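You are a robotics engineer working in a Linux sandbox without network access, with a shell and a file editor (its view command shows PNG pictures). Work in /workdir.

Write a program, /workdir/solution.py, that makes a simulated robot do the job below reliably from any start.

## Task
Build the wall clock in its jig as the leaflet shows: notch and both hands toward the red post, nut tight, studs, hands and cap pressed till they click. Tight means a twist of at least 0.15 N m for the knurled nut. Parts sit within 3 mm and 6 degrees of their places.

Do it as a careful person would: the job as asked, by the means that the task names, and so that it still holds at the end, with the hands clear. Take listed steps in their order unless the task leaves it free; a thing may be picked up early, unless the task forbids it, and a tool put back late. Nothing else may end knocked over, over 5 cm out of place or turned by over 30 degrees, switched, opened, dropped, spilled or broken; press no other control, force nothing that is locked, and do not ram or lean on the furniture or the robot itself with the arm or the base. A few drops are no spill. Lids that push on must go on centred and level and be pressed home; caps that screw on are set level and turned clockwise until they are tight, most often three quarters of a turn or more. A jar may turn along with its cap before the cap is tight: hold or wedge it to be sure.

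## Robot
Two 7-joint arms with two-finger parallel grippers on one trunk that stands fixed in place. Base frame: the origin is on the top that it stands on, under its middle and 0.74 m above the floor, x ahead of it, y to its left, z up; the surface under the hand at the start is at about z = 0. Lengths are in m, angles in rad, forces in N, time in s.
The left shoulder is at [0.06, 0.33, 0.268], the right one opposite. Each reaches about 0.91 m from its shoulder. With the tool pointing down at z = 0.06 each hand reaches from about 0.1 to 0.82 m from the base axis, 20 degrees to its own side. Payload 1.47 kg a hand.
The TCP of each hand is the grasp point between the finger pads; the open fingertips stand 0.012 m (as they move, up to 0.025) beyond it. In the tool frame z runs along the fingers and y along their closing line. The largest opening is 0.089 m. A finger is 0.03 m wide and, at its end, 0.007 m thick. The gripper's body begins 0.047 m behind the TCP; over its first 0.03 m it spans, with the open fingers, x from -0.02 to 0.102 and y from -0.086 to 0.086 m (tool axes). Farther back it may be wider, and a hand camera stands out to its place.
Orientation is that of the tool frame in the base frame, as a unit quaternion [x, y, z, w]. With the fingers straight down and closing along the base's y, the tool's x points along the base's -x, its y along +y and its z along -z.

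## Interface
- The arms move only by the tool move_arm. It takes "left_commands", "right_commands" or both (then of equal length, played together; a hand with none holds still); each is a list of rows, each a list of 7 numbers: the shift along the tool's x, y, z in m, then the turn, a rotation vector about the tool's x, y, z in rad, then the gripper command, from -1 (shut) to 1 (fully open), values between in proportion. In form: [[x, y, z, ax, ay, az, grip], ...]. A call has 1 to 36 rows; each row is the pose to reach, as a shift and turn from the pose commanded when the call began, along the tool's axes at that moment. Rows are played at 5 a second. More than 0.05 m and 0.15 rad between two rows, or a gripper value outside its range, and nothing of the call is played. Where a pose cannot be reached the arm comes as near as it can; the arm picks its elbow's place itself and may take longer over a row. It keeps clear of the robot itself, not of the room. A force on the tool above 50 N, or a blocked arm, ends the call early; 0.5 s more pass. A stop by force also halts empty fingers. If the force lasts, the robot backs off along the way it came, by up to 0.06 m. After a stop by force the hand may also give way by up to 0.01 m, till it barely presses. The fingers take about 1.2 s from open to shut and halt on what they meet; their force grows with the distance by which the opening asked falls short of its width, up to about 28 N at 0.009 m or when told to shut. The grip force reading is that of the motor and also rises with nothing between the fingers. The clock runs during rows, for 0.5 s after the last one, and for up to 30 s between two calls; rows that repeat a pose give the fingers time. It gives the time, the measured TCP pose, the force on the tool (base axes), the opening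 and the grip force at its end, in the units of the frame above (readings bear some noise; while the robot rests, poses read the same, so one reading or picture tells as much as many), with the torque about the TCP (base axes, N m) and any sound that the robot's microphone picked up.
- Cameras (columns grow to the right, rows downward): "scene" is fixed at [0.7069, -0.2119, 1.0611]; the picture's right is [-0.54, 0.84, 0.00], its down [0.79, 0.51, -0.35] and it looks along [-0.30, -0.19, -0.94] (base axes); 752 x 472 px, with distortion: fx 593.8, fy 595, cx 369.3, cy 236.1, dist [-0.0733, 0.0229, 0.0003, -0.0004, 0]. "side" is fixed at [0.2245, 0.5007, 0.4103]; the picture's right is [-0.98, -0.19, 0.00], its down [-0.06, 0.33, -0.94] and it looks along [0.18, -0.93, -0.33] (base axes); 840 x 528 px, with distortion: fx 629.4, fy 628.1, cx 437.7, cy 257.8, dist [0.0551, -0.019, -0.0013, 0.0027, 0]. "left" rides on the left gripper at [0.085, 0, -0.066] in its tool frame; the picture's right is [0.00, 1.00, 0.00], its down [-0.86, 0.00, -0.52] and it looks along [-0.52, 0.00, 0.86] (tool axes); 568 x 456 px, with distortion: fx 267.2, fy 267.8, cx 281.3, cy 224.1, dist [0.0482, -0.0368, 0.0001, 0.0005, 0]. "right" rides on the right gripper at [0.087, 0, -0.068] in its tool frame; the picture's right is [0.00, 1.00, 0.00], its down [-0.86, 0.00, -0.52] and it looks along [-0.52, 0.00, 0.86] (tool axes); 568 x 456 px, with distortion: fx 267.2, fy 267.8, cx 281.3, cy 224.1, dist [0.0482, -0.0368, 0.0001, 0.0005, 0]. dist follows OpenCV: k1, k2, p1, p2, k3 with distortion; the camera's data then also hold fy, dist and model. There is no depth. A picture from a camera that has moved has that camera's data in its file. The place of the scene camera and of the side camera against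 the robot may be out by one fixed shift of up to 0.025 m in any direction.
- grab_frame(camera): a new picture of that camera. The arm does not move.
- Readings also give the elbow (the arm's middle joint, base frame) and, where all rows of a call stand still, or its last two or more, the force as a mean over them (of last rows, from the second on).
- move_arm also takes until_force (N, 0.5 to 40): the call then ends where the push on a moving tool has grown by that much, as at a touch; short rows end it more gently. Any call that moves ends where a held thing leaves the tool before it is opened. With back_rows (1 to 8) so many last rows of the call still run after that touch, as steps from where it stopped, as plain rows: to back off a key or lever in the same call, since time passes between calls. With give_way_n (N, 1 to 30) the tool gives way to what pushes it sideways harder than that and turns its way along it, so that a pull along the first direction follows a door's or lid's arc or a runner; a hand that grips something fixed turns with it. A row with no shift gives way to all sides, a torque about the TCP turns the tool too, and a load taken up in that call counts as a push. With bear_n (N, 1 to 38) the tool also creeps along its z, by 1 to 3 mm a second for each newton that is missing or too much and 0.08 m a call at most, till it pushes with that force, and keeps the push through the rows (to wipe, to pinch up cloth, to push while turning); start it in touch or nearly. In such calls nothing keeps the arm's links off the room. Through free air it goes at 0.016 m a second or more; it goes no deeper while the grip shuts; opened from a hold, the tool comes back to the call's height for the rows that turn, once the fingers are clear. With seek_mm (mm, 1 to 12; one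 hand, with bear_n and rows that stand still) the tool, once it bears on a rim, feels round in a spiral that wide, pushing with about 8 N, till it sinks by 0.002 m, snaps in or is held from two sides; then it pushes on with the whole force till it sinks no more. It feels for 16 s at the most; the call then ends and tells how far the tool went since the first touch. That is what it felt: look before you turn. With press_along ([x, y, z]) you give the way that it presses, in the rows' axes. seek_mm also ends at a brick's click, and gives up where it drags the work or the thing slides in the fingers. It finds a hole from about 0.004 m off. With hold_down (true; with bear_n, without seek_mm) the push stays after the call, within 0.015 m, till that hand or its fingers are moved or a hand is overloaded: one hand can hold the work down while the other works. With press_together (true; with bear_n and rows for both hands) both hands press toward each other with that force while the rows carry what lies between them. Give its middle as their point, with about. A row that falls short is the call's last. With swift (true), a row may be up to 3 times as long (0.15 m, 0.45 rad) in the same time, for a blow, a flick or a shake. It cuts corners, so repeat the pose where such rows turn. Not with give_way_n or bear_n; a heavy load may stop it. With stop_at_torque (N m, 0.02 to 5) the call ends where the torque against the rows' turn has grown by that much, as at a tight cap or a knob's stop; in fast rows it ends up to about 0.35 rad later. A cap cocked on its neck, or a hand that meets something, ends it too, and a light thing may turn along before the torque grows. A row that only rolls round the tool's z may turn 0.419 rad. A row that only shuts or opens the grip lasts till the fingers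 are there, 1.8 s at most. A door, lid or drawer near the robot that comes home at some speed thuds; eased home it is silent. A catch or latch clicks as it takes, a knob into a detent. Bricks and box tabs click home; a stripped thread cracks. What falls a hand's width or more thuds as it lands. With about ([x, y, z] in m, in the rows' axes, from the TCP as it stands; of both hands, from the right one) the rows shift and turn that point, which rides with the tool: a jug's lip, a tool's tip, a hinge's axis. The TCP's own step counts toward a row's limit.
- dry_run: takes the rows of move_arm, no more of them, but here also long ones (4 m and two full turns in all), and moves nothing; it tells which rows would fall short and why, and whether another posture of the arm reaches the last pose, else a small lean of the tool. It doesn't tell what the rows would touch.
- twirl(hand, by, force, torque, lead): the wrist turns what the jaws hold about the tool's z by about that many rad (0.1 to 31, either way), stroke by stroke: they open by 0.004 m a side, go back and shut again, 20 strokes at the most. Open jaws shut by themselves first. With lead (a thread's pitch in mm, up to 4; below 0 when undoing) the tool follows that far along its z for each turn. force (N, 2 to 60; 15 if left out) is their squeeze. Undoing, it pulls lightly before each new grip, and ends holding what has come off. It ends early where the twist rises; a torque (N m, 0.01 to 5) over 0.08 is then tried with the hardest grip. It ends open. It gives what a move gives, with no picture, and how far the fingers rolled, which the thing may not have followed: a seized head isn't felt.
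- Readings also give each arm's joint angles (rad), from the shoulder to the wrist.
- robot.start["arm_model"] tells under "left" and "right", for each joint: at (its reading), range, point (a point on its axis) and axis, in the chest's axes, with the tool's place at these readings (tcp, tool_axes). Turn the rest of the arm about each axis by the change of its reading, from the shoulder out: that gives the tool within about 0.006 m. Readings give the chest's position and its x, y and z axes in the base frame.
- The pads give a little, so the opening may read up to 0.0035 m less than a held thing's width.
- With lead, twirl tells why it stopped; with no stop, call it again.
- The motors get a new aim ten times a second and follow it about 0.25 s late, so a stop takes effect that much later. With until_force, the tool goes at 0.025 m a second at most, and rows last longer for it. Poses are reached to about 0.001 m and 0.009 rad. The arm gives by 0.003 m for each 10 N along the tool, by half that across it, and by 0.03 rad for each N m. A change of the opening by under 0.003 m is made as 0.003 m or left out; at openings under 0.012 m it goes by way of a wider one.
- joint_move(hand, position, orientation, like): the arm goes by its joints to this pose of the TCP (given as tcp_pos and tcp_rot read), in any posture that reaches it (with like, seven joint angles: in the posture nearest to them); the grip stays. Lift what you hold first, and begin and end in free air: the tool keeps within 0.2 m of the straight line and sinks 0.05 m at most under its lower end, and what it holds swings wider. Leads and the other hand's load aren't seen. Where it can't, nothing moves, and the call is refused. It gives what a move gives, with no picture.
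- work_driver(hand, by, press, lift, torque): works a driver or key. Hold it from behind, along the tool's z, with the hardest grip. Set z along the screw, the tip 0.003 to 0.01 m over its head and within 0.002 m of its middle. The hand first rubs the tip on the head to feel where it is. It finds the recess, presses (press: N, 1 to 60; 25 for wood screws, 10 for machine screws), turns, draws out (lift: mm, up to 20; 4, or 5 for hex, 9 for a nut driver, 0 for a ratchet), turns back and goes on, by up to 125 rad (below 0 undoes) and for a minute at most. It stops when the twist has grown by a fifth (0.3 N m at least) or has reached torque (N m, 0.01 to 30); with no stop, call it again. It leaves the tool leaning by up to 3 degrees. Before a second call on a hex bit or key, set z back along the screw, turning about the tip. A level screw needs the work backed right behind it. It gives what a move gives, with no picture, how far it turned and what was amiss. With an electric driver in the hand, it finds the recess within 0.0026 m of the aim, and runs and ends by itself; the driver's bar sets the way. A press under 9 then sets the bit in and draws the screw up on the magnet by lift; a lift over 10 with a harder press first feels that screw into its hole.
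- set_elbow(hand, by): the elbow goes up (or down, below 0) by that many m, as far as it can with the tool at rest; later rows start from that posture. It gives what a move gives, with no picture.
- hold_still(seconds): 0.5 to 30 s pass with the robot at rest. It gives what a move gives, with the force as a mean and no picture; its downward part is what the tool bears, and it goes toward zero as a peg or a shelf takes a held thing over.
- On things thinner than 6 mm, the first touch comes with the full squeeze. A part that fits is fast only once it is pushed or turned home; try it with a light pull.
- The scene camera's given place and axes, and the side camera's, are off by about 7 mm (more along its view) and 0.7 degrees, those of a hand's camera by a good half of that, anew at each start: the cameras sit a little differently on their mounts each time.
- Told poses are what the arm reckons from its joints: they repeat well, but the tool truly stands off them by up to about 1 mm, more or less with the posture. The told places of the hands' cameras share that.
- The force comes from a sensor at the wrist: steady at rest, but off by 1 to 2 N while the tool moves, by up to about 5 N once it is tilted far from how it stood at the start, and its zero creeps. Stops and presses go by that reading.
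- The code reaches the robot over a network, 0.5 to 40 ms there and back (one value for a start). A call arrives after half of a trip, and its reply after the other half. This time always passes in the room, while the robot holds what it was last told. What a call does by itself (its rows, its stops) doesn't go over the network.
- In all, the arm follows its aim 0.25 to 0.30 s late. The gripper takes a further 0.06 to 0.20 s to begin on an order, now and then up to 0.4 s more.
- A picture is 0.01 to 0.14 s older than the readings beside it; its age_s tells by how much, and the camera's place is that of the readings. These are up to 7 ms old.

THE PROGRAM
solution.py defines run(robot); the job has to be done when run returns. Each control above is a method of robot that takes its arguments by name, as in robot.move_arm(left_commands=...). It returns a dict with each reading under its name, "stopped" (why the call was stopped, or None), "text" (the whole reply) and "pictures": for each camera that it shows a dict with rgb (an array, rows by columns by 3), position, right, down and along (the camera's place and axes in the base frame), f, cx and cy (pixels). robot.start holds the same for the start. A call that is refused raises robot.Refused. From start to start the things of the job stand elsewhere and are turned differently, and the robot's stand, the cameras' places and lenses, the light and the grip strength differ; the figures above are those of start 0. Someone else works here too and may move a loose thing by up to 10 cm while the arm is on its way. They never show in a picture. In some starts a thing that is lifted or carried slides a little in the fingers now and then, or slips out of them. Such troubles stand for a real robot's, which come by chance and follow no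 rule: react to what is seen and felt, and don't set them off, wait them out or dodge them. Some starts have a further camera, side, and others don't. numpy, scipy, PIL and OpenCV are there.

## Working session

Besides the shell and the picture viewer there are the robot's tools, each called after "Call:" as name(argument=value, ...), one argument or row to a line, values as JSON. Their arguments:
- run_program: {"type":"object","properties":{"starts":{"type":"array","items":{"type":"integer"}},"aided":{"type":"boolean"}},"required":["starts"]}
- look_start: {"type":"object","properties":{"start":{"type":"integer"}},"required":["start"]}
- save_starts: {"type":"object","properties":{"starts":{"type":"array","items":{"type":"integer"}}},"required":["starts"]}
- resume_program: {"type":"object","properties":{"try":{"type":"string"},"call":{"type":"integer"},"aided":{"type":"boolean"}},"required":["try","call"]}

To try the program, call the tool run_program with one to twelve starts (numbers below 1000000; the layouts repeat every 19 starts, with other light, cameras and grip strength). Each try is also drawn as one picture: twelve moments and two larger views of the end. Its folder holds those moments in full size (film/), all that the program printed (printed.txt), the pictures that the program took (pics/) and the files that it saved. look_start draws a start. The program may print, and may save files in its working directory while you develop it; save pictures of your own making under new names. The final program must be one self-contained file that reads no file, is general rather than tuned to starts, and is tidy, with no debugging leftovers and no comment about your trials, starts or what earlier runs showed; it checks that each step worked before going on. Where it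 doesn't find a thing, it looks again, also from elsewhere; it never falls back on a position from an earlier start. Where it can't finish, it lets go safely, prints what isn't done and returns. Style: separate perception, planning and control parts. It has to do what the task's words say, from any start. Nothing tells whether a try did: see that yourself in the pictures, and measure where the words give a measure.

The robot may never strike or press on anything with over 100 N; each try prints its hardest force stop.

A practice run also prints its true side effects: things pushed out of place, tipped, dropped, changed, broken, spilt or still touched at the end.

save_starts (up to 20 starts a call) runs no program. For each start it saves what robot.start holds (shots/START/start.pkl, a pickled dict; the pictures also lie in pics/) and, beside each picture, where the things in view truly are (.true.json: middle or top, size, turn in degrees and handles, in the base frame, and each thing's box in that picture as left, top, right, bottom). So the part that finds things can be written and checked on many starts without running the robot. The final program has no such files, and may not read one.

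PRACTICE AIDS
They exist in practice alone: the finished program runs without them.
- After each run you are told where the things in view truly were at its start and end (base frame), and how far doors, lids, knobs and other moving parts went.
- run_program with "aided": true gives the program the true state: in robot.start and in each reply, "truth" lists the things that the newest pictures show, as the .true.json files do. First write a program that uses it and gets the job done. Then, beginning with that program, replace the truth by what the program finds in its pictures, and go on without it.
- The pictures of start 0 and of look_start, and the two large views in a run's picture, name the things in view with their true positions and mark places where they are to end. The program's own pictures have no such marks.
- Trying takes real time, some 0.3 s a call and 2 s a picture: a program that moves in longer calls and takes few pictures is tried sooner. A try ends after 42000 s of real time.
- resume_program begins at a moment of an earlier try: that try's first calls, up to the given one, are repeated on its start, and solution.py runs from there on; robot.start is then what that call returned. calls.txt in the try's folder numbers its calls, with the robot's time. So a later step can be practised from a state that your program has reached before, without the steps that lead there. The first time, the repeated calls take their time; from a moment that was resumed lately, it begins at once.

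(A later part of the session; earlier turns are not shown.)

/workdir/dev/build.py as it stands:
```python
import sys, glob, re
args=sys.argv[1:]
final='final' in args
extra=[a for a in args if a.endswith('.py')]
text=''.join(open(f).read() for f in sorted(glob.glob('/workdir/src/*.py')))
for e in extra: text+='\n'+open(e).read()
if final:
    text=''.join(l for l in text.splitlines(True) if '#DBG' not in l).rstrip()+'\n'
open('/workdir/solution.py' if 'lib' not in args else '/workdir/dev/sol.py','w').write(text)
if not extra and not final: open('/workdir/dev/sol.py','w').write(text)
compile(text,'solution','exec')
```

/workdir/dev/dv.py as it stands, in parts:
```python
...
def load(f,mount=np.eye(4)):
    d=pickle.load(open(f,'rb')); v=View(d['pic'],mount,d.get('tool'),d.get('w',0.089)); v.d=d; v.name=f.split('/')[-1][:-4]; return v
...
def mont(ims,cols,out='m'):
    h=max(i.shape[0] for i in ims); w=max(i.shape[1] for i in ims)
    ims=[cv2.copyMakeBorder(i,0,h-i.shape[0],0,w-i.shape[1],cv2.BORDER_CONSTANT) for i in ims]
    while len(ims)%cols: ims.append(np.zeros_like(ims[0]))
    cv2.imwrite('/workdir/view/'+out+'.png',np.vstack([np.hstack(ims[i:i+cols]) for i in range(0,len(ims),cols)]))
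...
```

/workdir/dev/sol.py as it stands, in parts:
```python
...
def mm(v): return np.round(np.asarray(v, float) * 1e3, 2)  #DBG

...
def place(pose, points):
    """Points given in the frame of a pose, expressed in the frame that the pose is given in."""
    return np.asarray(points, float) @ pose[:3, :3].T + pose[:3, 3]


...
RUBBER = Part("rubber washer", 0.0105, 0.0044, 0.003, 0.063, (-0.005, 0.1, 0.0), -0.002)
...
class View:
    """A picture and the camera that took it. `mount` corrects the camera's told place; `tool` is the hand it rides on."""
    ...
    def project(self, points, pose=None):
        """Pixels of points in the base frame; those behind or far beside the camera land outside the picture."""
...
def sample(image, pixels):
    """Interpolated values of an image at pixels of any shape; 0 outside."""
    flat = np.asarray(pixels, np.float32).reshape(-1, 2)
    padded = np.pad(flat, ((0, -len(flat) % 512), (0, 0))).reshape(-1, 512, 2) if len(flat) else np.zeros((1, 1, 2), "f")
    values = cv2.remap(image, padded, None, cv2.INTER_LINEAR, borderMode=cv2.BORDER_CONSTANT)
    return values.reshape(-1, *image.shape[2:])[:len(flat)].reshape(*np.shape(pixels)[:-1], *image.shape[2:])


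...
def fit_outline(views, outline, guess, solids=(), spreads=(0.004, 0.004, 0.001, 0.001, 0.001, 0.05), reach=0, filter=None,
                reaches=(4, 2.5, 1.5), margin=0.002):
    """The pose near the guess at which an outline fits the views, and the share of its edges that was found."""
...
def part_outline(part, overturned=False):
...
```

```bash
cd /workdir && cat src/20_perception.py
```

```text
# ======================================================================================================================
# Perception
# ======================================================================================================================

class View:
    """A picture and the camera that took it. `mount` corrects the camera's told place; `tool` is the hand it rides on."""

    def __init__(self, picture, mount=np.eye(4), tool=None, opening=FULL_OPENING):
        self.image = np.asarray(picture["rgb"], np.float32)
        self.size = np.array(self.image.shape[1::-1])
        axes = np.array([picture["right"], picture["down"], picture["along"]], float).T
        self.told = make_pose(picture["position"], Rotation.from_matrix(axes).as_matrix())
        self.pose = self.told @ mount
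        self.focal = np.array([picture["f"], picture.get("fy", picture["f"])], float)
        self.centre = np.array([picture["cx"], picture["cy"]], float)
        self.distortion = np.array(picture.get("dist", np.zeros(5)), float)
        self.tool, self.opening = tool, opening

    @property
    def eye(self):
        return self.pose[:3, 3]

    def moved_to(self, tool):
        """The same hand camera with the tool elsewhere, to tell beforehand what it would see."""
        view = copy.copy(self)
        view.tool, view.pose = tool, tool @ inverse(self.tool) @ self.pose
        return view

    def remounted(self, mount):
        view = copy.copy(self)
        view.pose = self.told @ mount
        return view

    def project(self, points, pose=None):
        """Pixels of points in the base frame; those behind or far beside the camera land outside the picture."""
        pose = self.pose if pose is None else pose
        local = (np.asarray(points, float) - pose[:3, 3]) @ pose[:3, :3]
        depth = np.maximum(local[..., 2], np.hypot(local[..., 0], local[..., 1]) / 1.7 + 1e-9)
        x, y = local[..., 0] / depth, local[..., 1] / depth
        k1, k2, p1, p2, k3 = self.distortion
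        square = x * x + y * y
        capped = np.minimum(square, 1.9)
        radial = 1 + capped * (k1 + capped * (k2 + capped * k3))
        return np.stack([x * radial + 2 * p1 * x * y + p2 * (square + 2 * x * x),
                         y * radial + 2 * p2 * x * y + p1 * (square + 2 * y * y)], -1) * self.focal + self.centre

    def rays(self, pixels):
        pixels = np.asarray(pixels, float)
        flat = cv2.undistortPoints(((pixels - self.centre) / self.focal).reshape(-1, 1, 2), np.eye(3), self.distortion)
        return unit(np.c_[flat.reshape(-1, 2), np.ones(len(flat))] @ self.pose[:3, :3].T).reshape(*pixels.shape[:-1], 3)

    def on_level(self, pixels, height):
        rays = self.rays(pixels)
        return self.eye + rays * ((height - self.eye[2]) / np.minimum(rays[..., 2], -1e-6))[..., None]

    def scale(self, point):
        """Pixels per metre at a point."""
        return self.focal[0] / max((point - self.eye) @ self.pose[:3, 2], 0.02)

    @cached_property
    def cues(self):
        return colour_cues(self)

    def on_grid(self, cue, points, cell):
        """A colour cue at the points of a grid, averaged over cells of this size."""
        blur = 0.3 * cell * self.focal[0] / max(self.eye[2] * 1.2, 0.1)
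        return sample(cv2.GaussianBlur(self.cues[cue], (0, 0), blur), self.project(points))

    def open_area(self, margin=0.002):
        """1 where the gripper does not stand in the picture, else 0."""
        area = np.ones(self.image.shape[:2], np.float32)
        if self.tool is not None:
            balls = gripper_balls(self.opening)
            balls = balls[(balls[:, 2] > -0.08) & (balls[:, 0] < 0.03)]
            centres = place(self.tool, balls[:, :3])
            for centre, pixel, radius in zip(centres, self.project(centres), balls[:, 3]):
                cv2.circle(area, tuple(np.round(pixel).astype(int).tolist()),
                           int(1.1 * (radius + margin) * self.scale(centre)), 0, -1)
        return area

    def sees(self, points, solids, margin=0.002, growth=-0.0003):
        """Which points lie in the picture, with neither the gripper nor a solid in front."""
        points = np.asarray(points, float)
        return (sample(self.open_area(margin), self.project(points)) > 0.99) & ~hidden(solids, self.eye, points, growth)


def sample(image, pixels):
    """Interpolated values of an image at pixels of any shape; 0 outside."""
    flat = np.asarray(pixels, np.float32).reshape(-1, 2)
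    padded = np.pad(flat, ((0, -len(flat) % 512), (0, 0))).reshape(-1, 512, 2) if len(flat) else np.zeros((1, 1, 2), "f")
    values = cv2.remap(image, padded, None, cv2.INTER_LINEAR, borderMode=cv2.BORDER_CONSTANT)
    return values.reshape(-1, *image.shape[2:])[:len(flat)].reshape(*np.shape(pixels)[:-1], *image.shape[2:])


# ----------------------------------------------------------------------------------------------------------------------
# Fitting the edges of a known shape to pictures
# ----------------------------------------------------------------------------------------------------------------------

class Outline:
    """The edges of a shape, in the shape's own frame."""

    def __init__(self, spacing):
        self.spacing = spacing
        self.fixed, self.columns = [], []

    def line(self, start, end):
        start, end = np.array(start, float), np.array(end, float)
        count = max(2, int(np.linalg.norm(end - start) / self.spacing))
        shares = (np.arange(count)[:, None] + 0.5) / count
        self.fixed.append((start + shares * (end - start), np.tile(unit(end - start), (count, 1))))
        return self

    def polygon(self, corners, z):
        for start, end in zip(corners, [*corners[1:], corners[0]]):
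            self.line((*start, z), (*end, z))
        return self

    def rectangle(self, low, high, z):
        return self.polygon([(low[0], low[1]), (high[0], low[1]), (high[0], high[1]), (low[0], high[1])], z)

    def circle(self, centre, radius, z, start=0.0, end=2 * np.pi):
        count = max(int(radius * (end - start) / self.spacing), int(2.6 * (end - start)), 2)
        angles = start + (np.arange(count) + 0.5) / count * (end - start)
        cos, sin = np.cos(angles), np.sin(angles)
        self.fixed.append((np.c_[centre[0] + radius * cos, centre[1] + radius * sin, 0 * cos + z], np.c_[-sin, cos, 0 * cos]))
        return self

    def column(self, centre, radius, low, high):
        """The two sides of an upright cylinder, which depend on where it is seen from."""
        self.columns.append((np.array([*centre, 0.0]), radius, low, high))
        return self

    def seen_from(self, eye):
        """Points on the edges and their directions; every edge runs counter-clockwise round what it bounds."""
        parts = list(self.fixed)
        for centre, radius, low, high in self.columns:
            away = (eye - centre)[:2]
            if np.linalg.norm(away) > 2 * radius:
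                count = max(3, int(2 * (high - low) / self.spacing))
                heights = low + (np.arange(count)[:, None] + 0.5) / count * (high - low)
                for side in (-1, 1):
                    yaw = np.arctan2(away[1], away[0]) + side * np.arccos(radius / np.linalg.norm(away))
                    parts.append((centre + radius * heading(yaw) + heights * Z, np.tile(side * Z, (count, 1))))
        self.ids = np.concatenate([np.full(len(p[0]), i) for i, p in enumerate(parts)])  #DBG
        return np.concatenate([part[0] for part in parts]), np.concatenate([part[1] for part in parts])


class Edges:
    """The visible edge points of an outline in one view, and where the picture shows them."""

    def __init__(self, view, outline, pose, solids, image=None, margin=0.002):
        points, directions = outline.seen_from(place(inverse(pose), view.eye))
        seen = view.sees(place(pose, points), solids, margin)
        self.view, self.points, self.directions = view, points[seen], directions[seen]
        self.image = view.image if image is None else image
        self.found = self.normals = self.weights = None
        self.ids = outline.ids[seen]  #DBG

    def contrast(self, pixels, normals):
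        """The step in colour across edges with these normals."""
        along = normals[..., ::-1] * (1, -1)
        step = sum(sample(self.image, pixels + 0.75 * normals + slide * along)
                   - sample(self.image, pixels - 0.75 * normals + slide * along) for slide in (-1.0, 0.0, 1.0)) / 3
        inside = np.all((pixels > 2) & (pixels < self.view.size - 3), -1)
        return (np.maximum(step, 0) if self.image.ndim == 2 else np.linalg.norm(step, axis=-1)) * inside

    def projected(self, pose, camera=None):
        pixels = self.view.project(place(pose, self.points), camera)
        along = self.view.project(place(pose, self.points + 1e-4 * self.directions), camera) - pixels + 1e-9
        return pixels, unit(along[:, ::-1] * (1, -1))

    def best_shift(self, pose, reach):
        """The shift in the picture, of at most `reach` pixels, at which the edges match best, and that match."""
        pixels, normals = self.projected(pose)
        steps = np.arange(-reach, reach + 0.1, 1.0 if reach < 12 else 1.5)
        shifts = np.stack(np.meshgrid(steps, steps), -1).reshape(-1, 1, 2)
        every = slice(None, None, len(pixels) // 200 + 1)
        match = np.minimum(self.contrast(pixels[every] + shifts, normals[every]), 14).mean(1)
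        return shifts[np.argmax(match), 0], match.max()

    def search(self, pose, reach, camera=None, shift=0.0):
        """Looks across each edge point, `reach` pixels either way, for the nearest clear edge."""
        pixels, self.normals = self.projected(pose, camera)
        pixels = pixels + shift
        offsets = np.arange(-reach - 0.5, reach + 0.6, 0.5)
        strength = self.contrast(pixels[:, None] + offsets[:, None] * self.normals[:, None], self.normals[:, None])
        left, middle, right = strength[:, :-2], strength[:, 1:-1], strength[:, 2:]
        merit = np.sqrt(middle) * ((middle >= left) & (middle > right)) * np.exp(-0.5 * (offsets[1:-1] / reach) ** 2)
        rows, best = np.arange(len(pixels)), np.argmax(merit, 1)
        left, middle, right = left[rows, best], middle[rows, best], right[rows, best]
        fine = np.clip((right - left) / np.maximum(2 * middle - left - right, 1e-6) / 2, -0.5, 0.5)
        self.found = pixels + (offsets[1:-1][best] + 0.5 * fine)[:, None] * self.normals
        self.weights = np.clip((middle - 3) / 14, 0, 1) * (merit[rows, best] > 0)

    def errors(self, pose, camera=None):
        return ((self.view.project(place(pose, self.points), camera) - self.found) * self.normals).sum(1)

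    def support(self, pose, camera=None, within=0.8):
        """The share of the edge points that the picture bears out."""
        return float(np.mean((np.abs(self.errors(pose, camera)) < within) & (self.weights > 0.2))) if len(self.points) else 0.0


def refine(edge_sets, model, spreads, reaches=(4, 2.5, 1.5), shifts=None):
    """Finds the parameters for which `model` (parameters, index of the view -> pose, camera pose) fits the edges.

    `spreads` tells how far each parameter is likely to be from 0."""
    spreads = np.array(spreads, float)
    values = np.zeros(len(spreads))
    for stage, reach in enumerate(reaches):
        for index, edges in enumerate(edge_sets):
            pose, camera = model(values * spreads, index)
            edges.search(pose, reach, camera, shifts[index] if shifts and not stage else 0.0)
        weights = np.concatenate([edges.weights for edges in edge_sets])

        def errors(trial):
            return np.concatenate([edges.errors(*model(trial * spreads, index)) for index, edges in enumerate(edge_sets)])

        for iteration in range(5):
            error = errors(values)
            if iteration in (0, 2):
                slope = np.stack([errors(values + 1e-3 * step) - error for step in np.eye(len(values))], 1) / 1e-3
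            tolerance = 0.3 * reach if stage or iteration or not shifts else 1e3
            trust = 2.0 * weights / (1 + (error / tolerance) ** 2)
            values -= np.linalg.solve(slope.T @ (slope * trust[:, None]) + np.eye(len(values)), slope.T @ (trust * error) + values)
    return values * spreads


def fit_outline(views, outline, guess, solids=(), spreads=(0.004, 0.004, 0.001, 0.001, 0.001, 0.05), reach=0, filter=None,
                reaches=(4, 2.5, 1.5), margin=0.002):
    """The pose near the guess at which an outline fits the views, and the share of its edges that was found."""
    edge_sets = [Edges(view, outline, guess, solids, filter and filter(view), margin) for view in views]
    edge_sets = [edges for edges in edge_sets if len(edges.points) >= 8]
    if not edge_sets:
        return guess, 0.0
    shifts = [edges.best_shift(guess, reach)[0] for edges in edge_sets] if reach else None
    change = refine(edge_sets, lambda p, index: (guess @ make_pose(p[:3], p[3:]), None), spreads, reaches, shifts)
    pose = guess @ make_pose(change[:3], change[3:])
    _LOG['edges'] = (edge_sets, pose)  #DBG
    return pose, float(np.average([edges.support(pose) for edges in edge_sets], weights=[len(e.points) for e in edge_sets]))


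def jig_outline():
    outline = Outline(0.004).rectangle(PLATE_LOW, PLATE_HIGH, PLATE_HIGH[2])
    for half in (HOUSING_HALF, POCKET_HALF):
        outline.rectangle((-half, -half), (half, half), HOUSING_TOP)
    for post in POSTS:
        outline.circle(post, POST_RADIUS, POST_TOP).column(post, POST_RADIUS, 0.02, POST_TOP - 0.002)
    return outline.column(RED_POST, RED_POST_RADIUS, 0.015, RED_POST_TOP - 0.002)


def board_outline():
    outline = Outline(0.004).rectangle(np.negative(BOARD_HALF), BOARD_HALF, BOARD_TOP)
    for hole in BOARD_HOLES:
        outline.circle(hole, 0.0028, BOARD_TOP)
    for (x, y), half in RIDGES:
        for side, end in itertools.product((-1, 1), repeat=2):
            outline.line((x + end * 0.011, y + side * half, RIDGE_TOP), (x + end * 0.018, y + side * half, RIDGE_TOP))
    return outline


def disc_outline():
    return Outline(0.004).circle((0, 0), FACE_RADIUS, 0)


def face_outline():
    """The edges of the clock face; its frame lies in its top, with x toward the notch."""
    outline = Outline(0.004).circle((0, 0), FACE_RADIUS, 0, 0.07, 2 * np.pi - 0.07)
    outline.spacing = 0.0015
    for hole in STUD_HOLES:
        outline.circle(hole, 0.0056, 0).circle(hole, 0.0031, 0)
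    corners = [(FACE_RADIUS, NOTCH_HALF_WIDTH, 0), (NOTCH_ROOT, NOTCH_HALF_WIDTH, 0),
               (NOTCH_ROOT, -NOTCH_HALF_WIDTH, 0), (FACE_RADIUS, -NOTCH_HALF_WIDTH, 0)]
    for start, end in zip(corners, corners[1:]):
        outline.line(start, end)
    return outline


def part_outline(part, overturned=False):
    outline, top = Outline(0.0012), 0.0 if overturned else part.height
    if part is not CAP:
        outline.circle((0, 0), part.hole, top)
    if part is not HANGER:
        outline.circle((0, 0), part.radius, top)
    for (start, end), side in itertools.product(zip(part.blade, part.blade[1:]), (-1, 1)):
        start, end = (np.array([x, side * y, min(top, 0.0018)]) for x, y in (start, end))
        if part is HANGER:
            if start[1] == end[1]:
                outline.line(start, end)
        elif start[0] > 0:
            outline.line(start + max(0.009 - start[0], 0) * unit(end - start), end)
    if part is HANGER:
        outline.circle((0.042, 0), 0.0033, part.height)
        for x in (part.blade[0][0], part.blade[-1][0]):
            outline.line((x, -0.004, part.height), (x, 0.004, part.height))
    return outline


def locate_shaft(views, guess, stack, solids):
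    """The shaft's foot, from the steps that stand out above the parts stacked on it, and the share of edges found."""
    outline, steps, low = Outline(0.0008), [], stack
    for radius, top in SHAFT_STEPS:
        if top > low + 0.002:
            outline.column((0, 0), radius, max(low, top - 0.012) + 0.0007, top - 0.0007).circle((0, 0), radius, top)
            steps.append(Column(guess[:2, 3], radius, low, top))
            low = top
    return fit_outline(views, outline, guess, [*solids, *steps], (0.0015, 0.0015, 0.0007, 1e-6, 1e-6, 1e-6), 4, reaches=(2.5, 1.5, 1.5))


def best_turn(views, outline, pose, turns, reach, solids=lambda pose: ()):
    """The pose, turned about its z by one of the angles, at which an outline matches best within `reach` pixels."""
    def match(trial):
        edge_sets = [Edges(view, outline, trial, solids(trial), margin=0.008) for view in views]
        return sum(edges.best_shift(trial, reach)[1] for edges in edge_sets if len(edges.points) >= 8)

    return max((pose @ flat_pose(0, 0, turn) for turn in turns), key=match)


def calibrate(views, jig, reaches=(27, 9, 0)):
    """The hand camera's correction and the jig's pose, from views of the jig with the wrist turned in various ways."""
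    mount = inverse(views[0].told) @ views[0].pose
    for reach in reaches:
        edge_sets = [Edges(view, jig_outline(), jig, jig_solids(jig), margin=0.008 if reach else 0.003) for view in views]
        edge_sets = [edges for edges in edge_sets if len(edges.points) >= 60]
        if len(edge_sets) < 3:
            return mount, jig, 0.0
        shifts = [edges.best_shift(jig, reach)[0] for edges in edge_sets] if reach else None

        def model(p, index):
            camera = edge_sets[index].view.told @ mount @ make_pose(p[:3], p[3:6])
            return jig @ flat_pose(*p[6:9]), shifted(camera, p[9 + 3 * index:12 + 3 * index])

        spreads = [0.006] * 3 + [0.008] * 3 + [0.01, 0.01, 0.05] + [0.0002] * 3 * len(edge_sets)
        change = refine(edge_sets, model, spreads, (6, 4, 3) if reach else (3, 2, 1.5), shifts)
        support = np.mean([edges.support(*model(change, index)) for index, edges in enumerate(edge_sets)])
        _LOG['calib'] = (edge_sets, [model(change, i) for i in range(len(edge_sets))], change)  #DBG
        mount, jig = mount @ make_pose(change[:3], change[3:6]), jig @ flat_pose(*change[6:9])
        for view in views:
            view.pose = view.told @ mount
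    return mount, jig, support
```

```bash
cd /workdir && ls runs/ | tail -20; ls runs/041_start1 | head -40 | tr '\n' ' '; echo; for s in 1 2 3 5 6 8 9 11; do echo "== $s"; grep -E "INJECT DROP|DROPPED|stray|TRUTH (steel|rubber|brass|short|long)|SKIPPED" runs/041_start$s/log.txt | grep -vE "TRUTH.*not shown" | cut -c1-170 | head -0; ls runs/041_start$s | sed 's/^[0-9]*_//' | sort | uniq -c | tr '\n' ' ' | tr -s ' '; echo; done; cat dev/dv.py | head -40; cat dev/off.py
```

```text
037_start37
037_start4
037_start45
038_start21
039_start31
039_start4
040_start26
040_start29
040_start32
040_start33
040_start37
040_start45
041_start1
041_start11
041_start2
041_start3
041_start5
041_start6
041_start8
041_start9
0006_over.pkl 0009_jig.pkl 0012_jig.pkl 0015_jig.pkl 0018_jig.pkl 0022_survey.pkl 0027_survey.pkl 0031_survey.pkl 0035_survey.pkl 0040_survey.pkl 0044_survey.pkl 0050_survey.pkl 0055_survey.pkl 0059_face.pkl 0062_face.pkl 0067_inspect.pkl 0070_inspect.pkl 0075_aside.pkl 0078_hover.pkl 0099_inspect.pkl 0102_inspect.pkl 0107_aside.pkl 0110_hover.pkl 0128_inspect.pkl 0131_inspect.pkl 0136_aside.pkl 0139_hover.pkl 0155_shaft.pkl 0158_shaft.pkl 0165_aside.pkl 0168_hover.pkl 0169_scene.pkl 0185_held.pkl 0198_shaft.pkl 0201_shaft.pkl 0206_aside.pkl 0209_hover.pkl 0210_scene.pkl 0222_dropped.pkl 0225_dropped.pkl 
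== 1
 4 aim.pkl 19 aside.pkl 1 calls.txt 4 dial.pkl 6 dropped.pkl 1 end.pkl 4 face.pkl 1 film 1 film.png 10 held.pkl 1 heldface.pkl 19 hover.pkl 37 inspect.pkl 4 jig.pkl 1 log.txt 1 over.pkl 1 pics 4 pressed.pkl 1 printed.txt 5 scene.pkl 10 shaft.pkl 1 solution.py 1 state_01.pk 1 state_02.pk 1 state_03.pk 1 state_04.pk 1 state_05.pk 1 state_06.pk 1 state_07.pk 1 state_08.pk 1 state_09.pk 1 state_10.pk 1 state_11.pk 1 state_12.pk 1 state_13.pk 1 state_14.pk 1 state_15.pk 3 station.pkl 135 stray.pkl 7 stud.pkl 383 survey.pkl 46 v.pkl 
== 2
 4 aim.pkl 15 aside.pkl 1 calls.txt 4 dial.pkl 6 dropped.pkl 1 end.pkl 4 face.pkl 1 film 1 film.png 9 held.pkl 1 heldface.pkl 15 hover.pkl 34 inspect.pkl 4 jig.pkl 1 log.txt 1 over.pkl 1 pics 4 pressed.pkl 1 printed.txt 3 scene.pkl 10 shaft.pkl 1 solution.py 1 state_01.pk 1 state_02.pk 1 state_03.pk 1 state_04.pk 1 state_05.pk 1 state_06.pk 1 state_07.pk 1 state_08.pk 1 state_09.pk 1 state_10.pk 1 state_11.pk 1 state_12.pk 1 state_13.pk 1 state_14.pk 1 state_15.pk 3 station.pkl 59 stray.pkl 7 stud.pkl 77 survey.pkl 12 v.pkl 
== 3
 4 aim.pkl 15 aside.pkl 1 calls.txt 4 dial.pkl 6 dropped.pkl 1 end.pkl 4 face.pkl 1 film 1 film.png 9 held.pkl 1 heldface.pkl 15 hover.pkl 26 inspect.pkl 4 jig.pkl 1 log.txt 1 over.pkl 1 pics 4 pressed.pkl 1 printed.txt 3 scene.pkl 10 shaft.pkl 1 solution.py 1 state_01.pk 1 state_02.pk 1 state_03.pk 1 state_04.pk 1 state_05.pk 1 state_06.pk 1 state_07.pk 1 state_08.pk 1 state_09.pk 1 state_10.pk 1 state_11.pk 1 state_12.pk 1 state_13.pk 1 state_14.pk 1 state_15.pk 3 station.pkl 4 stopped.pkl 44 stray.pkl 7 stud.pkl 67 survey.pkl 16 v.pkl 
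== 5
 4 aim.pkl 20 aside.pkl 1 calls.txt 4 dial.pkl 10 dropped.pkl 1 end.pkl 4 face.pkl 1 film 1 film.png 11 held.pkl 1 heldface.pkl 20 hover.pkl 24 inspect.pkl 4 jig.pkl 1 log.txt 1 over.pkl 1 pics 4 pressed.pkl 1 printed.txt 5 scene.pkl 12 shaft.pkl 1 solution.py 1 state_01.pk 1 state_02.pk 1 state_03.pk 1 state_04.pk 1 state_05.pk 1 state_06.pk 1 state_07.pk 1 state_08.pk 1 state_09.pk 1 state_10.pk 1 state_11.pk 1 state_12.pk 1 state_13.pk 1 state_14.pk 1 state_15.pk 3 station.pkl 1 stopped.pkl 12 stray.pkl 7 stud.pkl 27 survey.pkl 6 v.pkl 
== 6
 4 aim.pkl 12 aside.pkl 1 calls.txt 4 dial.pkl 1 end.pkl 6 face.pkl 1 film 1 film.png 7 held.pkl 1 heldface.pkl 12 hover.pkl 16 inspect.pkl 4 jig.pkl 1 log.txt 1 over.pkl 1 pics 4 pressed.pkl 1 printed.txt 3 scene.pkl 8 shaft.pkl 1 solution.py 1 state_01.pk 1 state_02.pk 1 state_03.pk 1 state_04.pk 1 state_05.pk 1 state_06.pk 1 state_07.pk 1 state_08.pk 1 state_09.pk 1 state_10.pk 1 state_11.pk 1 state_12.pk 1 state_13.pk 1 state_14.pk 1 state_15.pk 3 station.pkl 26 stray.pkl 7 stud.pkl 56 survey.pkl 23 v.pkl 
== 8
 4 aim.pkl 15 aside.pkl 1 calls.txt 4 dial.pkl 2 dropped.pkl 1 end.pkl 4 face.pkl 1 film 1 film.png 8 held.pkl 1 heldface.pkl 15 hover.pkl 33 inspect.pkl 4 jig.pkl 1 log.txt 1 over.pkl 1 pics 4 pressed.pkl 1 printed.txt 3 scene.pkl 8 shaft.pkl 1 solution.py 1 state_01.pk 1 state_02.pk 1 state_03.pk 1 state_04.pk 1 state_05.pk 1 state_06.pk 1 state_07.pk 1 state_08.pk 1 state_09.pk 1 state_10.pk 1 state_11.pk 1 state_12.pk 1 state_13.pk 1 state_14.pk 1 state_15.pk 3 station.pkl 2 stopped.pkl 34 stray.pkl 7 stud.pkl 151 survey.pkl 20 v.pkl 
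== 9
 4 aim.pkl 17 aside.pkl 1 calls.txt 4 dial.pkl 2 dropped.pkl 1 end.pkl 4 face.pkl 1 film 1 film.png 8 held.pkl 1 heldface.pkl 17 hover.pkl 34 inspect.pkl 4 jig.pkl 1 log.txt 1 over.pkl 1 pics 4 pressed.pkl 1 printed.txt 3 scene.pkl 10 shaft.pkl 1 solution.py 1 state_01.pk 1 state_02.pk 1 state_03.pk 1 state_04.pk 1 state_05.pk 1 state_06.pk 1 state_07.pk 1 state_08.pk 1 state_09.pk 1 state_10.pk 1 state_11.pk 1 state_12.pk 1 state_13.pk 1 state_14.pk 1 state_15.pk 3 station.pkl 70 stray.pkl 7 stud.pkl 119 survey.pkl 17 v.pkl 
== 11
 4 aim.pkl 15 aside.pkl 1 calls.txt 4 dial.pkl 6 dropped.pkl 1 end.pkl 4 face.pkl 1 film 1 film.png 9 held.pkl 1 heldface.pkl 15 hover.pkl 44 inspect.pkl 4 jig.pkl 1 log.txt 1 over.pkl 1 pics 4 pressed.pkl 1 printed.txt 3 scene.pkl 8 shaft.pkl 1 solution.py 1 state_01.pk 1 state_02.pk 1 state_03.pk 1 state_04.pk 1 state_05.pk 1 state_06.pk 1 state_07.pk 1 state_08.pk 1 state_09.pk 1 state_10.pk 1 state_11.pk 1 state_12.pk 1 state_13.pk 1 state_14.pk 1 state_15.pk 3 station.pkl 4 stopped.pkl 46 stray.pkl 7 stud.pkl 167 survey.pkl 23 v.pkl 
import sys, glob; sys.path.insert(0,'/workdir/dev')
import sol; from sol import *; import truth as tr
sol.log=log=lambda *a: None
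def load(f,mount=np.eye(4)):
    d=pickle.load(open(f,'rb')); v=View(d['pic'],mount,d.get('tool'),d.get('w',0.089)); v.d=d; v.name=f.split('/')[-1][:-4]; return v
def views(run,pat,mount=np.eye(4)): return [load(f,mount) for f in sorted(glob.glob(f'/workdir/runs/{run}/*_{pat}.pkl'))]
def tjig(s):
    o,a=tr.jig(s); return flat_pose(o[0],o[1],a)
def draw(e,pose,camera=None,sc=3,pad=15,maxs=560):
    px=e.view.project(place(pose,e.points),camera); lo=np.maximum(px.min(0)-pad,0).astype(int); hi=np.minimum(px.max(0)+pad,e.view.size).astype(int)
    sc=min(sc,maxs/(hi-lo).max())
    im=(255*(e.view.image[lo[1]:hi[1],lo[0]:hi[0],::-1]/255)**0.75).astype(np.uint8); im=cv2.resize(im,None,fx=sc,fy=sc,interpolation=cv2.INTER_CUBIC)
    er=e.errors(pose,camera)
    for p,x,w in zip(px,er,e.weights):
        cv2.circle(im,tuple((((p-lo+.5)*sc-.5)*8).astype(int).tolist()),8,(0,255,0) if abs(x)<.8 and w>.2 else (255,0,255),-1,cv2.LINE_AA,3)
    return im
def mont(ims,cols,out='m'):
    h=max(i.shape[0] for i in ims); w=max(i.shape[1] for i in ims)
    ims=[cv2.copyMakeBorder(i,0,h-i.shape[0],0,w-i.shape[1],cv2.BORDER_CONSTANT) for i in ims]
    while len(ims)%cols: ims.append(np.zeros_like(ims[0]))
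    cv2.imwrite('/workdir/view/'+out+'.png',np.vstack([np.hstack(ims[i:i+cols]) for i in range(0,len(ims),cols)]))
def rect(v,T,xr,yr,res,grid=0.01,gain=1.0):
    xs=np.arange(xr[0],xr[1],res); ys=np.arange(yr[1],yr[0],-res)
    P=place(T,np.stack([*np.meshgrid(xs,ys),np.zeros((len(ys),len(xs)))],-1))
    im=np.mean([cv2.remap(w.image[:,:,::-1].copy(),w.project(P).astype(np.float32),None,cv2.INTER_CUBIC) for w in (v if isinstance(v,list) else [v])],0)
    im=(255*np.clip(im/255.*gain,0,1)**0.7).astype(np.uint8); ov=im.copy()
    for g in np.arange(np.ceil(xr[0]/grid),xr[1]/grid):
        c=int(round((g*grid-xr[0])/res)); cv2.line(ov,(c,0),(c,len(ys)),(255,255,0),1)
        if g%2==0: [cv2.putText(i,'%d'%round(g*grid*1e3),(c+1,10),0,0.35,(0,0,255),1) for i in (im,ov)]
    for g in np.arange(np.ceil(yr[0]/grid),yr[1]/grid):
        c=int(round((yr[1]-g*grid)/res)); cv2.line(ov,(0,c),(len(xs),c),(255,255,0),1)
        if g%2==0: [cv2.putText(i,'%d'%round(g*grid*1e3),(0,c-1),0,0.35,(0,0,255),1) for i in (im,ov)]
    return cv2.addWeighted(im,0.8,ov,0.2,0)
def dims(items,make,d0,prior=0.001,slop=None,rounds=(3,2,1.5),solids=lambda p:[]):
    """items: list of (views,pose); make(d)->outline; fits d and one pose for each item"""
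    keys=list(d0); d=dict(d0); poses=[p for v,p in items]; slop=np.array(slop or [.001,.001,.001,.002,.002,.02])
    for reach in rounds:
        o=make(d); sets=[]
        for k,(vs,_) in enumerate(items):
            for v in vs:
from dv import *
def tp(t,dy=0,z=0): return flat_pose(t['centre'][0],t['centre'][1],np.radians(t['yaw']+dy),z)
class Fake:
    def __init__(s,k): s.start=pickle.load(open(f'/workdir/shots/{k}/start.pkl','rb'))
def world(k):
    T=tr.truth(k); b=Bench(tjig(k)); r=Fake(k)
    if k==16:
        vs=[View(p,tool=Arm(r,c).pose if c in('left','right') else None) for c,p in r.start['pictures'].items()]
        b.jig=b.shaft=max((search([v],JIG_MARKS,(-.1,-.85),(.9,.85),np.radians([-45,-135]))[0] for v in vs),key=lambda x:x[0])[1]
    arm=min((Arm(r,s) for s in ('left','right')),key=lambda a:np.linalg.norm(a.kinematics.shoulder-b.jig[:3,3]))
    b.board=tp(T['parts board'][0],90) if 'parts board' in T else b.jig@flat_pose(0,-.25)
    b.leaflet=tp(T['leaflet'][0],90)@flat_pose(-.0935,0) if 'leaflet' in T else b.jig@flat_pose(.2,0)
    b.face=tp(T['poured clock face'][0],90,.0465); b.stand=b.face[:2,3]
    b.waiting={p:b.board@flat_pose(*p.slot,RIDGE_TOP) for p in BOARD_PARTS}
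    sh=arm.kinematics.shoulder*(1,-1,1); b.other_arm=[Column(sh,.1,0,.37)]
    for n,B in (('hour stud',STUD_BODY),('knurled nut',NUT_BODY),('white cap',CAP_BODY)):
        for t in T.get(n,[]):
            c=np.array(t['centre']); tl=np.radians(t['tilt']); y=np.radians(t['yaw'])
            if B is NUT_BODY and tl>.3:
                so=[jig_solids(b.jig)[0],board_solids(b.board)[0]]; q=c*(1,1,0)+.005*Z; g=[distance_to(so,q+1e-4*a)-distance_to(so,q) for a in (X,Y)]; y=np.arctan2(g[1],g[0])
            ax=heading(y)*np.sin(tl)+Z*np.cos(tl)
            b.loose.append(Item(B,axis_pose(B,c+(.003*ax if B is STUD_BODY else 0),ax)))
    return Rig(arm,b)
```

```bash
cd /workdir && cat src/32_bench.py; cat src/00_head.py | sed -n 1,60p
```

```text
def viewpoint(target, distance, azimuth, elevation):
    """The tool pose from which the hand camera sees a target, well clear of the fingers in the picture."""
    tool = hand_down(np.zeros(3), azimuth, np.pi / 2 - elevation - CAMERA_SLANT + 0.21)
    eye = target + distance * (heading(azimuth) * np.cos(elevation) + Z * np.sin(elevation))
    return shifted(tool, eye - place(tool, CAMERA_PLACE))


def other_sides(view, target):
    """Azimuths from which a target looks clearly different than it does in a view."""
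    away = view.eye - target
    return np.arctan2(away[1], away[0]) + np.array([1.0, -1.0, 1.5, -1.5, 2.1, -2.1])


def gripper_solids(tools, opening):
    """The spheres of the gripper, at these poses, that come near the bench top."""
    balls = gripper_balls(opening)
    return [Ball(centre, radius) for tool in tools for centre, radius in zip(place(tool, balls[:, :3]), balls[:, 3])
            if centre[2] - radius < 0.04]


def leaflet_solid(leaflet, spare=0.0):
    length = LEAFLET_TOP * np.hypot(1, LEAFLET_SLOPE)
    return Box.spanning(leaflet @ make_pose(turn=np.arctan(LEAFLET_SLOPE) * Y),
                        (-0.003, -LEAFLET_HALF_WIDTH - 0.005 - spare, 0), (0.2, LEAFLET_HALF_WIDTH + 0.005 + spare, length + 0.01))


class Bench:
    """What is known of the things on the bench. The work area is laid out in the jig's frame."""

    AREA_LOW, AREA_HIGH = (-0.31, -0.58), (0.31, 0.4)

    def __init__(self, jig):
        self.jig = self.shaft = jig
        self.board = self.leaflet = self.stand = None
        self.face = None  # while it lies on its stand
        self.dial = None  # the face once it is in the jig
        self.stack = []  # the parts that are on the shaft
        self.studs = []  # the holes that have a stud in them
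        self.waiting = {}  # poses of the parts that came on the board
        self.loose = []
        self.reserved = []  # space that loose parts have to stay out of
        self.other_arm = []
        self.surprises = []  # where the arm has met something that is not on the map

    @property
    def face_seat(self):
        """The pose of the face's underside with its hole on the shaft and its notch round the red post.

        The shaft gives a little and the post does not, so the face keeps toward the side where the notch has room."""
        middle = (self.shaft[:3, 3] + place(self.jig, -0.001 * X)) / 2
        toward = place(self.jig, (*RED_POST, 0)) - middle
        return flat_pose(*middle[:2], np.arctan2(toward[1], toward[0]), FACE.seat)

    def place_board(self, board):
        """Enters the parts board; if it has been entered before, what lies on it has moved along."""
        if self.board is None:
            self.waiting = {part: board @ flat_pose(*part.slot, RIDGE_TOP) for part in BOARD_PARTS}
        else:
            shift = board @ inverse(self.board)
            self.waiting = {part: shift @ pose if self.on_board(pose[:3, 3]) else pose for part, pose in self.waiting.items()}
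            for item in self.loose:
                item.pose = shift @ item.pose if self.on_board(item.centre) else item.pose
        self.board = board

    def on_board(self, point):
        return point[2] > BOARD_TOP - 0.002 and board_solids(self.board)[0].distance(point * (1, 1, 0) + BOARD_TOP / 2 * Z) < 0

    def hole(self, index, turn=0.0):
        """The pose of a stud in a hole; its x points outward, and then turned by `turn`."""
        return self.dial @ make_pose(STUD_HOLES[index]) @ flat_pose(0, 0, index * np.pi / 2 + turn)

    @property
    def open_holes(self):
        return [index for index in range(len(STUD_HOLES)) if index not in self.studs]

    def seat(self, part):
        return shifted(self.shaft, part.seat * Z)

    @property
    def fittings(self):
        """The solids of what has been mounted above the face."""
        solids = [solid for part in self.stack if part.seat > FACE.seat for solid in part_solids(part, self.seat(part))]
        top = FACE.seat + FACE_THICKNESS + STUD_BODY.height + 0.001
        return solids + [Column(self.hole(index)[:2, 3], STUD_BODY.width / 2, FACE.seat, top) for index in self.studs]

    def room(self):
        """The bench top, the robot's trunk, and the space round the work area, which is taken to be occupied."""
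        return [Box.spanning(np.eye(4), (-2, -2, -1), (2, 2, 0)),
                Box.spanning(make_pose(0.11 * Z, -POLE_LEAN * Y), (-0.024, -0.024, 0), (0.024, 0.024, 1)),
                Column(np.zeros(2), 0.052, 0, 0.085),
                Box.spanning(np.eye(4), (-0.13, -0.032, 0.08), (0.072, 0.032, 0.112)),
                Box.spanning(np.eye(4), (-0.5, -0.15, 0.7), (-0.03, 0.15, 2)),
                Box.spanning(self.jig, (0.46, -2, 0), (1, 2, 2)), Box.spanning(self.jig, (-1, -2, 0), (1, -1.17, 2)),
                Box.spanning(self.jig, (-0.1, 0.42, 0), (1, 2, 0.06)), Box.spanning(self.jig, (-0.12, 0.58, 0), (1, 2, 0.3))]

    def things(self, but=None):
        """The things of the job, apart from the loose parts."""
        solids = jig_solids(self.jig) + self.fittings
        solids += [solid for part, pose in self.waiting.items() if part is not but for solid in part_solids(part, pose)]
        if self.board is not None and self.board is not but:
            solids += board_solids(self.board)
        if self.leaflet is not None:
            solids.append(leaflet_solid(self.leaflet))
        if self.stand is not None:
            solids.append(Column(self.stand, STAND_RADIUS, 0, STAND_TOP + 0.006 * (self.face is None)))
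        for face in (self.face, self.dial):
            if face is not None and face is not but:
                solids.append(Column(face[:2, 3], FACE_RADIUS, face[2, 3] - FACE_THICKNESS, face[2, 3]))
        return solids

    def obstacles(self, but=None):
        solids = self.room() + self.things(but) + self.other_arm + self.surprises
        solids += [item.ball for item in self.loose if item is not but]
        if self.leaflet is None:
            solids.append(leaflet_solid(self.jig @ flat_pose(0.12, 0), 0.15))
        if self.board is None or self.stand is None:
            solids.append(Box.spanning(self.jig, (*self.AREA_LOW, 0), (*self.AREA_HIGH, 0.05)))
        return solids

    def level(self, points, under_face=False):
        """The height of the surface on which a loose part would lie at these points."""
        points = np.asarray(points, float)
        level = np.zeros(points.shape[:-1])
        for solid in jig_solids(self.jig)[:1] + (board_solids(self.board)[:1] if self.board is not None else []):
            inside = solid.distance(points * (1, 1, 0) + solid.pose[2, 3] * Z) < 0
            level = np.where(inside, 2 * solid.half[2], level)
        if self.dial is None or under_face:
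            return level
        return np.where(np.linalg.norm((points - self.dial[:3, 3])[..., :2], axis=-1) < FACE_RADIUS, self.dial[2, 3], level)

    def resting(self, part, pose):
        """The measured pose of a flat part, made level if it nearly is, and brought down onto what bears it."""
        if pose[2, 2] > np.cos(0.06 if part.blade else 0.12):
            pose = flat_pose(*pose[:2, 3], yaw_of(pose), place(pose, part.middle)[2] - part.height / 2)
        gap = distance_to(self.room()[:1] + self.things(part), place(pose, part.corners)).min()
        return shifted(pose, -np.clip(gap, -0.003, 0.003) * Z)

    def level_under(self, item):
        """The height of the surface that a loose part rests on, which may be a higher one than that under its middle."""
        points = item.centre + np.array([(0, 0, 0), *ring(0.004, 0)])
        levels = np.r_[self.level(points), self.level(points, under_face=True)]
        return float(levels[np.argmin(np.abs(levels - item.body.underside(item.pose)))])

    def neighbours(self, item):
        return [other.ball for other in self.loose if other is not item]

    def readiness(self, item):
        """Parts that lie on the face are to be taken first, then those that have been tried least and have most room."""
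        return (item.centre[2] > POST_TOP) * 2.5 - item.attempts + float(distance_to(self.neighbours(item) + self.things(), item.centre))

    def crowding(self, tools, opening):
        """How many loose parts the gripper would run into at these poses."""
        solids = gripper_solids(tools, opening)
        return sum(distance_to(solids, item.centre) < item.body.reach + 0.003 for item in self.loose)

    def reserve(self, passes):
        self.reserved = [ball for tool, opening in passes for ball in gripper_solids([tool], opening)]

    def surface(self, cell, low=AREA_LOW, high=AREA_HIGH, under_face=False):
        """A grid of points on the surfaces of a part of the work area."""
        steps = [np.arange(start, end, cell) for start, end in zip(low, high)]
        grid = place(self.jig, np.stack(np.meshgrid(*steps, [0.0], indexing="ij"), -1)[:, :, 0])
        grid[..., 2] = self.level(grid, under_face)
        return grid

    def in_the_way(self, item):
        """Whether a loose part lies where the face would hinder its pick, or where the hand has to pass."""
        room = 0.17 if item.body is STUD_BODY else 0.135
        return (np.linalg.norm((item.centre - self.jig[:3, 3])[:2]) < room
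                or distance_to(self.reserved, item.centre) < item.body.reach + 0.006)

    def free_spots(self, near, shoulder):
        """Open spots on the bench top, within easy reach, at which to put a loose part down; the nearest first."""
        spots = self.surface(0.02, (-0.24, -0.52), (0.3, 0.36)).reshape(-1, 3)
        solids = self.obstacles()[1:] + [Column(shoulder, 0.068, 0, 1)]
        reach = np.linalg.norm((spots - shoulder)[:, :2], axis=1)
        spots = spots[(distance_to(solids + self.reserved, spots + 0.008 * Z) > 0.042) & (distance_to(solids, spots + 0.17 * Z) > 0.11)
                      & (np.linalg.norm(spots - self.jig[:3, 3], axis=1) > 0.19) & (reach > 0.27) & (reach < 0.72)]
        return spots[np.argsort(np.linalg.norm(spots - near, axis=1))]


"""Builds the wall clock in its jig with the arm that stands nearer to it.

The file has five parts: geometry and the kit's dimensions, perception, planning, control and the job itself.
Lengths are in metres, angles in radians, forces in newtons. A pose is a 4 x 4 matrix in the base frame.
"""
import copy
import itertools
from contextlib import suppress
from dataclasses import dataclass, replace
from functools import cached_property, partial

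import cv2
import numpy as np
from scipy import ndimage
from scipy.optimize import least_squares
from scipy.spatial.transform import Rotation
import pickle, time, traceback  #DBG
np.set_printoptions(precision=4, suppress=True, linewidth=250)  #DBG
_LOG = {'file': None, 'n': 0, 't0': time.time(), 't': 0, 'calls': 0}  #DBG
def log(*a):  #DBG
    if _LOG['file'] is None: _LOG['file'] = open('log.txt', 'w', buffering=1)  #DBG
    print('[%d %.0f %.0f]' % (_LOG['calls'], _LOG['t'], time.time() - _LOG['t0']), *a, file=_LOG['file'])  #DBG
def _watch(limit):  #DBG
    import threading, os, ctypes  #DBG
    main = threading.get_ident()  #DBG
    def bark():  #DBG
        time.sleep(limit); log('WATCHDOG'); ctypes.pythonapi.PyThreadState_SetAsyncExc(ctypes.c_ulong(main), ctypes.py_object(KeyboardInterrupt)); time.sleep(60); os._exit(3)  #DBG
    threading.Thread(target=bark, daemon=True).start()  #DBG
def mm(v): return np.round(np.asarray(v, float) * 1e3, 2)  #DBG

# ======================================================================================================================
# Geometry
# ======================================================================================================================

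X, Y, Z = np.eye(3)


class Trouble(Exception):
    """A step could not be done."""
    def __init__(self, *a): log('RAISED', *a); super().__init__(*a)  #DBG


def unit(vector):
    vector = np.asarray(vector, float)
    return vector / np.linalg.norm(vector, axis=-1, keepdims=True)


def wrap(angle):
    return (angle + np.pi) % (2 * np.pi) - np.pi


def make_pose(position=(0, 0, 0), turn=None):
    """The pose with this position and this turn, given as a matrix or as a rotation vector."""
    pose = np.eye(4)
    pose[:3, 3] = position
    if turn is not None:
        turn = np.asarray(turn, float)
        pose[:3, :3] = turn if turn.ndim == 2 else cv2.Rodrigues(turn)[0]
    return pose
```

```bash
cd /workdir && cat > dev/t59.py <<'EOF'
from dv import *
import os
rows=[]
for f in sorted(glob.glob('/workdir/runs/0[34]*/*_held.pkl')):
    d=pickle.load(open(f,'rb'))
    if not d['load'] or d['load'][0]!='rubber washer': continue
    v=View(d['pic'],d['mount'],d['tool'],d['w'])
    pose=d['tool']@d['load'][1]
    p,s=fit_outline([v],part_outline(RUBBER),pose,(),(0.002,0.001,0.002,0.03,0.1,1e-6),4,margin=0.0)
    pts=place(pose,[(0.0075*np.cos(a),0.0075*np.sin(a),0.003) for a in np.arange(16)*np.pi/8])
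    lum=sample(v.image,v.project(pts)).mean(1)
    t=[t for t in d['truth'] or [] if t['name']=='rubber washer']
    print(f[14:],round(d['w']*1e3,1),round(s,2),mm((p-pose)[:3,3]).round(1),np.percentile(lum,[10,50,90]).round(), round(float(np.median(v.image))), mm(np.array(t[0]['centre'])-pose[:3,3]).round() if t else None)
    c=v.project(pose[:3,3]).astype(int); rows.append(cv2.resize(v.image[c[1]-50:c[1]+50,c[0]-60:c[0]+60,::-1].astype(np.uint8),None,fx=1.5,fy=1.5))
mont(rows,8,'m')
EOF
cd dev && python3 build.py lib && python3 t59.py
```

```text
030_start17/0182_held.pkl 20.7 0.68 [-0.7 -0.7 -0.5] [3. 7. 9.] 118 [-2.  0.  0.]
030_start3/0180_held.pkl 19.2 0.54 [-1.1  0.7 -2.4] [2. 4. 6.] 92 [-0.  0. -0.]
031_start17/0178_held.pkl 19.2 0.57 [ 0.8  0.7 -2.1] [1. 4. 7.] 115 [-2. -0.  1.]
031_start3/0176_held.pkl 20.8 0.72 [-0.4 -0.2 -1.2] [2. 4. 6.] 91 [-0. -0.  0.]
032_start15/0256_held.pkl 20.7 0.68 [-0.1 -0.3  0.3] [ 2.  9. 30.] 111 [-0.  0.  1.]
032_start2/0257_held.pkl 18.9 0.51 [-0.7  0.3 -1.6] [2. 2. 3.] 79 [-0.  1. -0.]
034_start19/0159_held.pkl 19.1 0.61 [-0.3  0.1 -1.3] [ 3.  9. 31.] 122 [ 0. -0. -0.]
034_start20/0219_held.pkl 19.2 0.61 [-0.3  0.  -1.7] [ 3.  8. 30.] 114 [0. 0. 1.]
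034_start23/0167_held.pkl 18.9 0.54 [-0.9 -0.6 -1.3] [ 1.  4. 29.] 61 [-0. -0.  0.]
034_start25/0137_held.pkl 19.2 0.53 [-0.6  0.9 -1.7] [1. 2. 5.] 80 [0. 1. 0.]
035_start24/0174_held.pkl 19.2 0.55 [-0.6 -0.1 -1.7] [ 3.  7. 31.] 119 [-0.  0. -1.]
035_start25/0144_held.pkl 19.2 0.53 [-0.3  0.6 -2. ] [2. 3. 5.] 90 [0. 1. 0.]
035_start26/0152_held.pkl 19.1 0.57 [-0.5  0.1 -2.1] [2. 3. 5.] 68 [ 1. -1.  0.]
035_start27/0150_held.pkl 19.2 0.69 [-0.8 -0.9 -0.7] [ 1.  5. 22.] 96 [-1. -0. -0.]
035_start28/0210_held.pkl 19.7 0.6 [ 0.8 -0.9 -2.1] [ 2.  5. 23.] 97 [ 1. -0.  0.]
035_start29/0208_held.pkl 19.2 0.59 [-0.5 -0.5 -1.8] [3. 7. 9.] 114 [ 0. -0.  0.]
036_start21/0190_held.pkl 20.9 0.68 [ 0.4 -0.5 -0.4] [0. 2. 4.] 71 [-1. -0. -0.]
036_start22/0171_held.pkl 19.2 0.66 [-0.9  0.3 -0.5] [1. 2. 4.] 83 [-0.  0.  1.]
036_start30/0130_held.pkl 19.1 0.88 [ 0.7  2.  -1.4] [18. 21. 34.] 73 [1. 1. 0.]
036_start31/0156_held.pkl 19.2 0.73 [-0.5 -0.3 -1.2] [ 3.  7. 25.] 101 [ 0. -1. -1.]
036_start32/0322_held.pkl 19.1 0.59 [-0.8 -0.2 -2. ] [1. 2. 4.] 67 [ 0. -0.  1.]
036_start33/0158_held.pkl 20.8 0.71 [-0.1  0.1 -0.5] [ 3.  6. 24.] 100 [-0.  1.  0.]
036_start34/0252_held.pkl 19.1 0.73 [-0.8 -0.6 -1.3] [ 3.  5. 33.] 121 [ 0. -0. -0.]
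036_start35/0206_held.pkl 19.3 0.62 [-0.5 -0.5 -1.4] [ 2.  3. 40.] 89 [ 0. -0.  0.]
036_start36/0190_held.pkl 19.2 0.56 [ 0.4  0.9 -2.1] [1. 2. 4.] 80 [-0.  0.  0.]
036_start37/0159_held.pkl 19.1 0.57 [-0.4 -0.5 -1.7] [ 2.  3. 23.] 100 [ 1. -1. -0.]
036_start45/0150_held.pkl 20.7 0.7 [ 0.3 -0.5  0.2] [2. 3. 6.] 69 [ 0. -0.  2.]
036_start48/0221_held.pkl 20.9 0.7 [ 0.9 -0.3 -0.1] [5. 6. 8.] 97 [-0. -0. -0.]
039_start31/0187_held.pkl 18.9 0.57 [-0.4 -0.  -1.4] [ 2.  6. 17.] 91 [ 0. -1. -0.]
039_start4/0184_held.pkl 20.8 0.7 [-0.6  0.2 -0.2] [ 2.  7. 30.] 99 [-1. -1.  1.]
040_start26/0145_held.pkl 19.1 0.59 [-0.3  0.3 -1.1] [1. 3. 4.] 69 [-0. -1. -1.]
040_start29/0209_held.pkl 20.8 0.71 [ 0.6 -0.5 -0. ] [4. 7. 9.] 114 [-0.  0.  1.]
040_start32/0274_held.pkl 20.8 0.66 [ 1.4 -0.8  1.1] [1. 2. 4.] 69 [ 0. -0.  1.]
040_start33/0204_held.pkl 19.2 0.59 [-0.8  0.4 -2. ] [ 2.  4. 32.] 87 [ 0. -0.  1.]
040_start37/0143_held.pkl 19.1 0.55 [-0.5  0.1 -1.7] [ 2.  4. 21.] 100 [-0. -1.  0.]
040_start45/0154_held.pkl 20.7 0.69 [ 0.1 -0.7 -0.2] [1. 4. 7.] 74 [-0. -1.  1.]
041_start1/0399_held.pkl 18.3 0.17 [ 1.6 -1.1 -2. ] [ 76. 130. 136.] 98 [-124.   65. -125.]
041_start5/0352_held.pkl 19.2 0.8 [0.2 0.4 0.5] [ 1.  6. 13.] 113 [ 0. -0.  0.]
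041_start6/0137_held.pkl 19.2 0.59 [-0.8  0.3 -1.7] [2. 3. 5.] 97 [ 0. -0.  1.]
```

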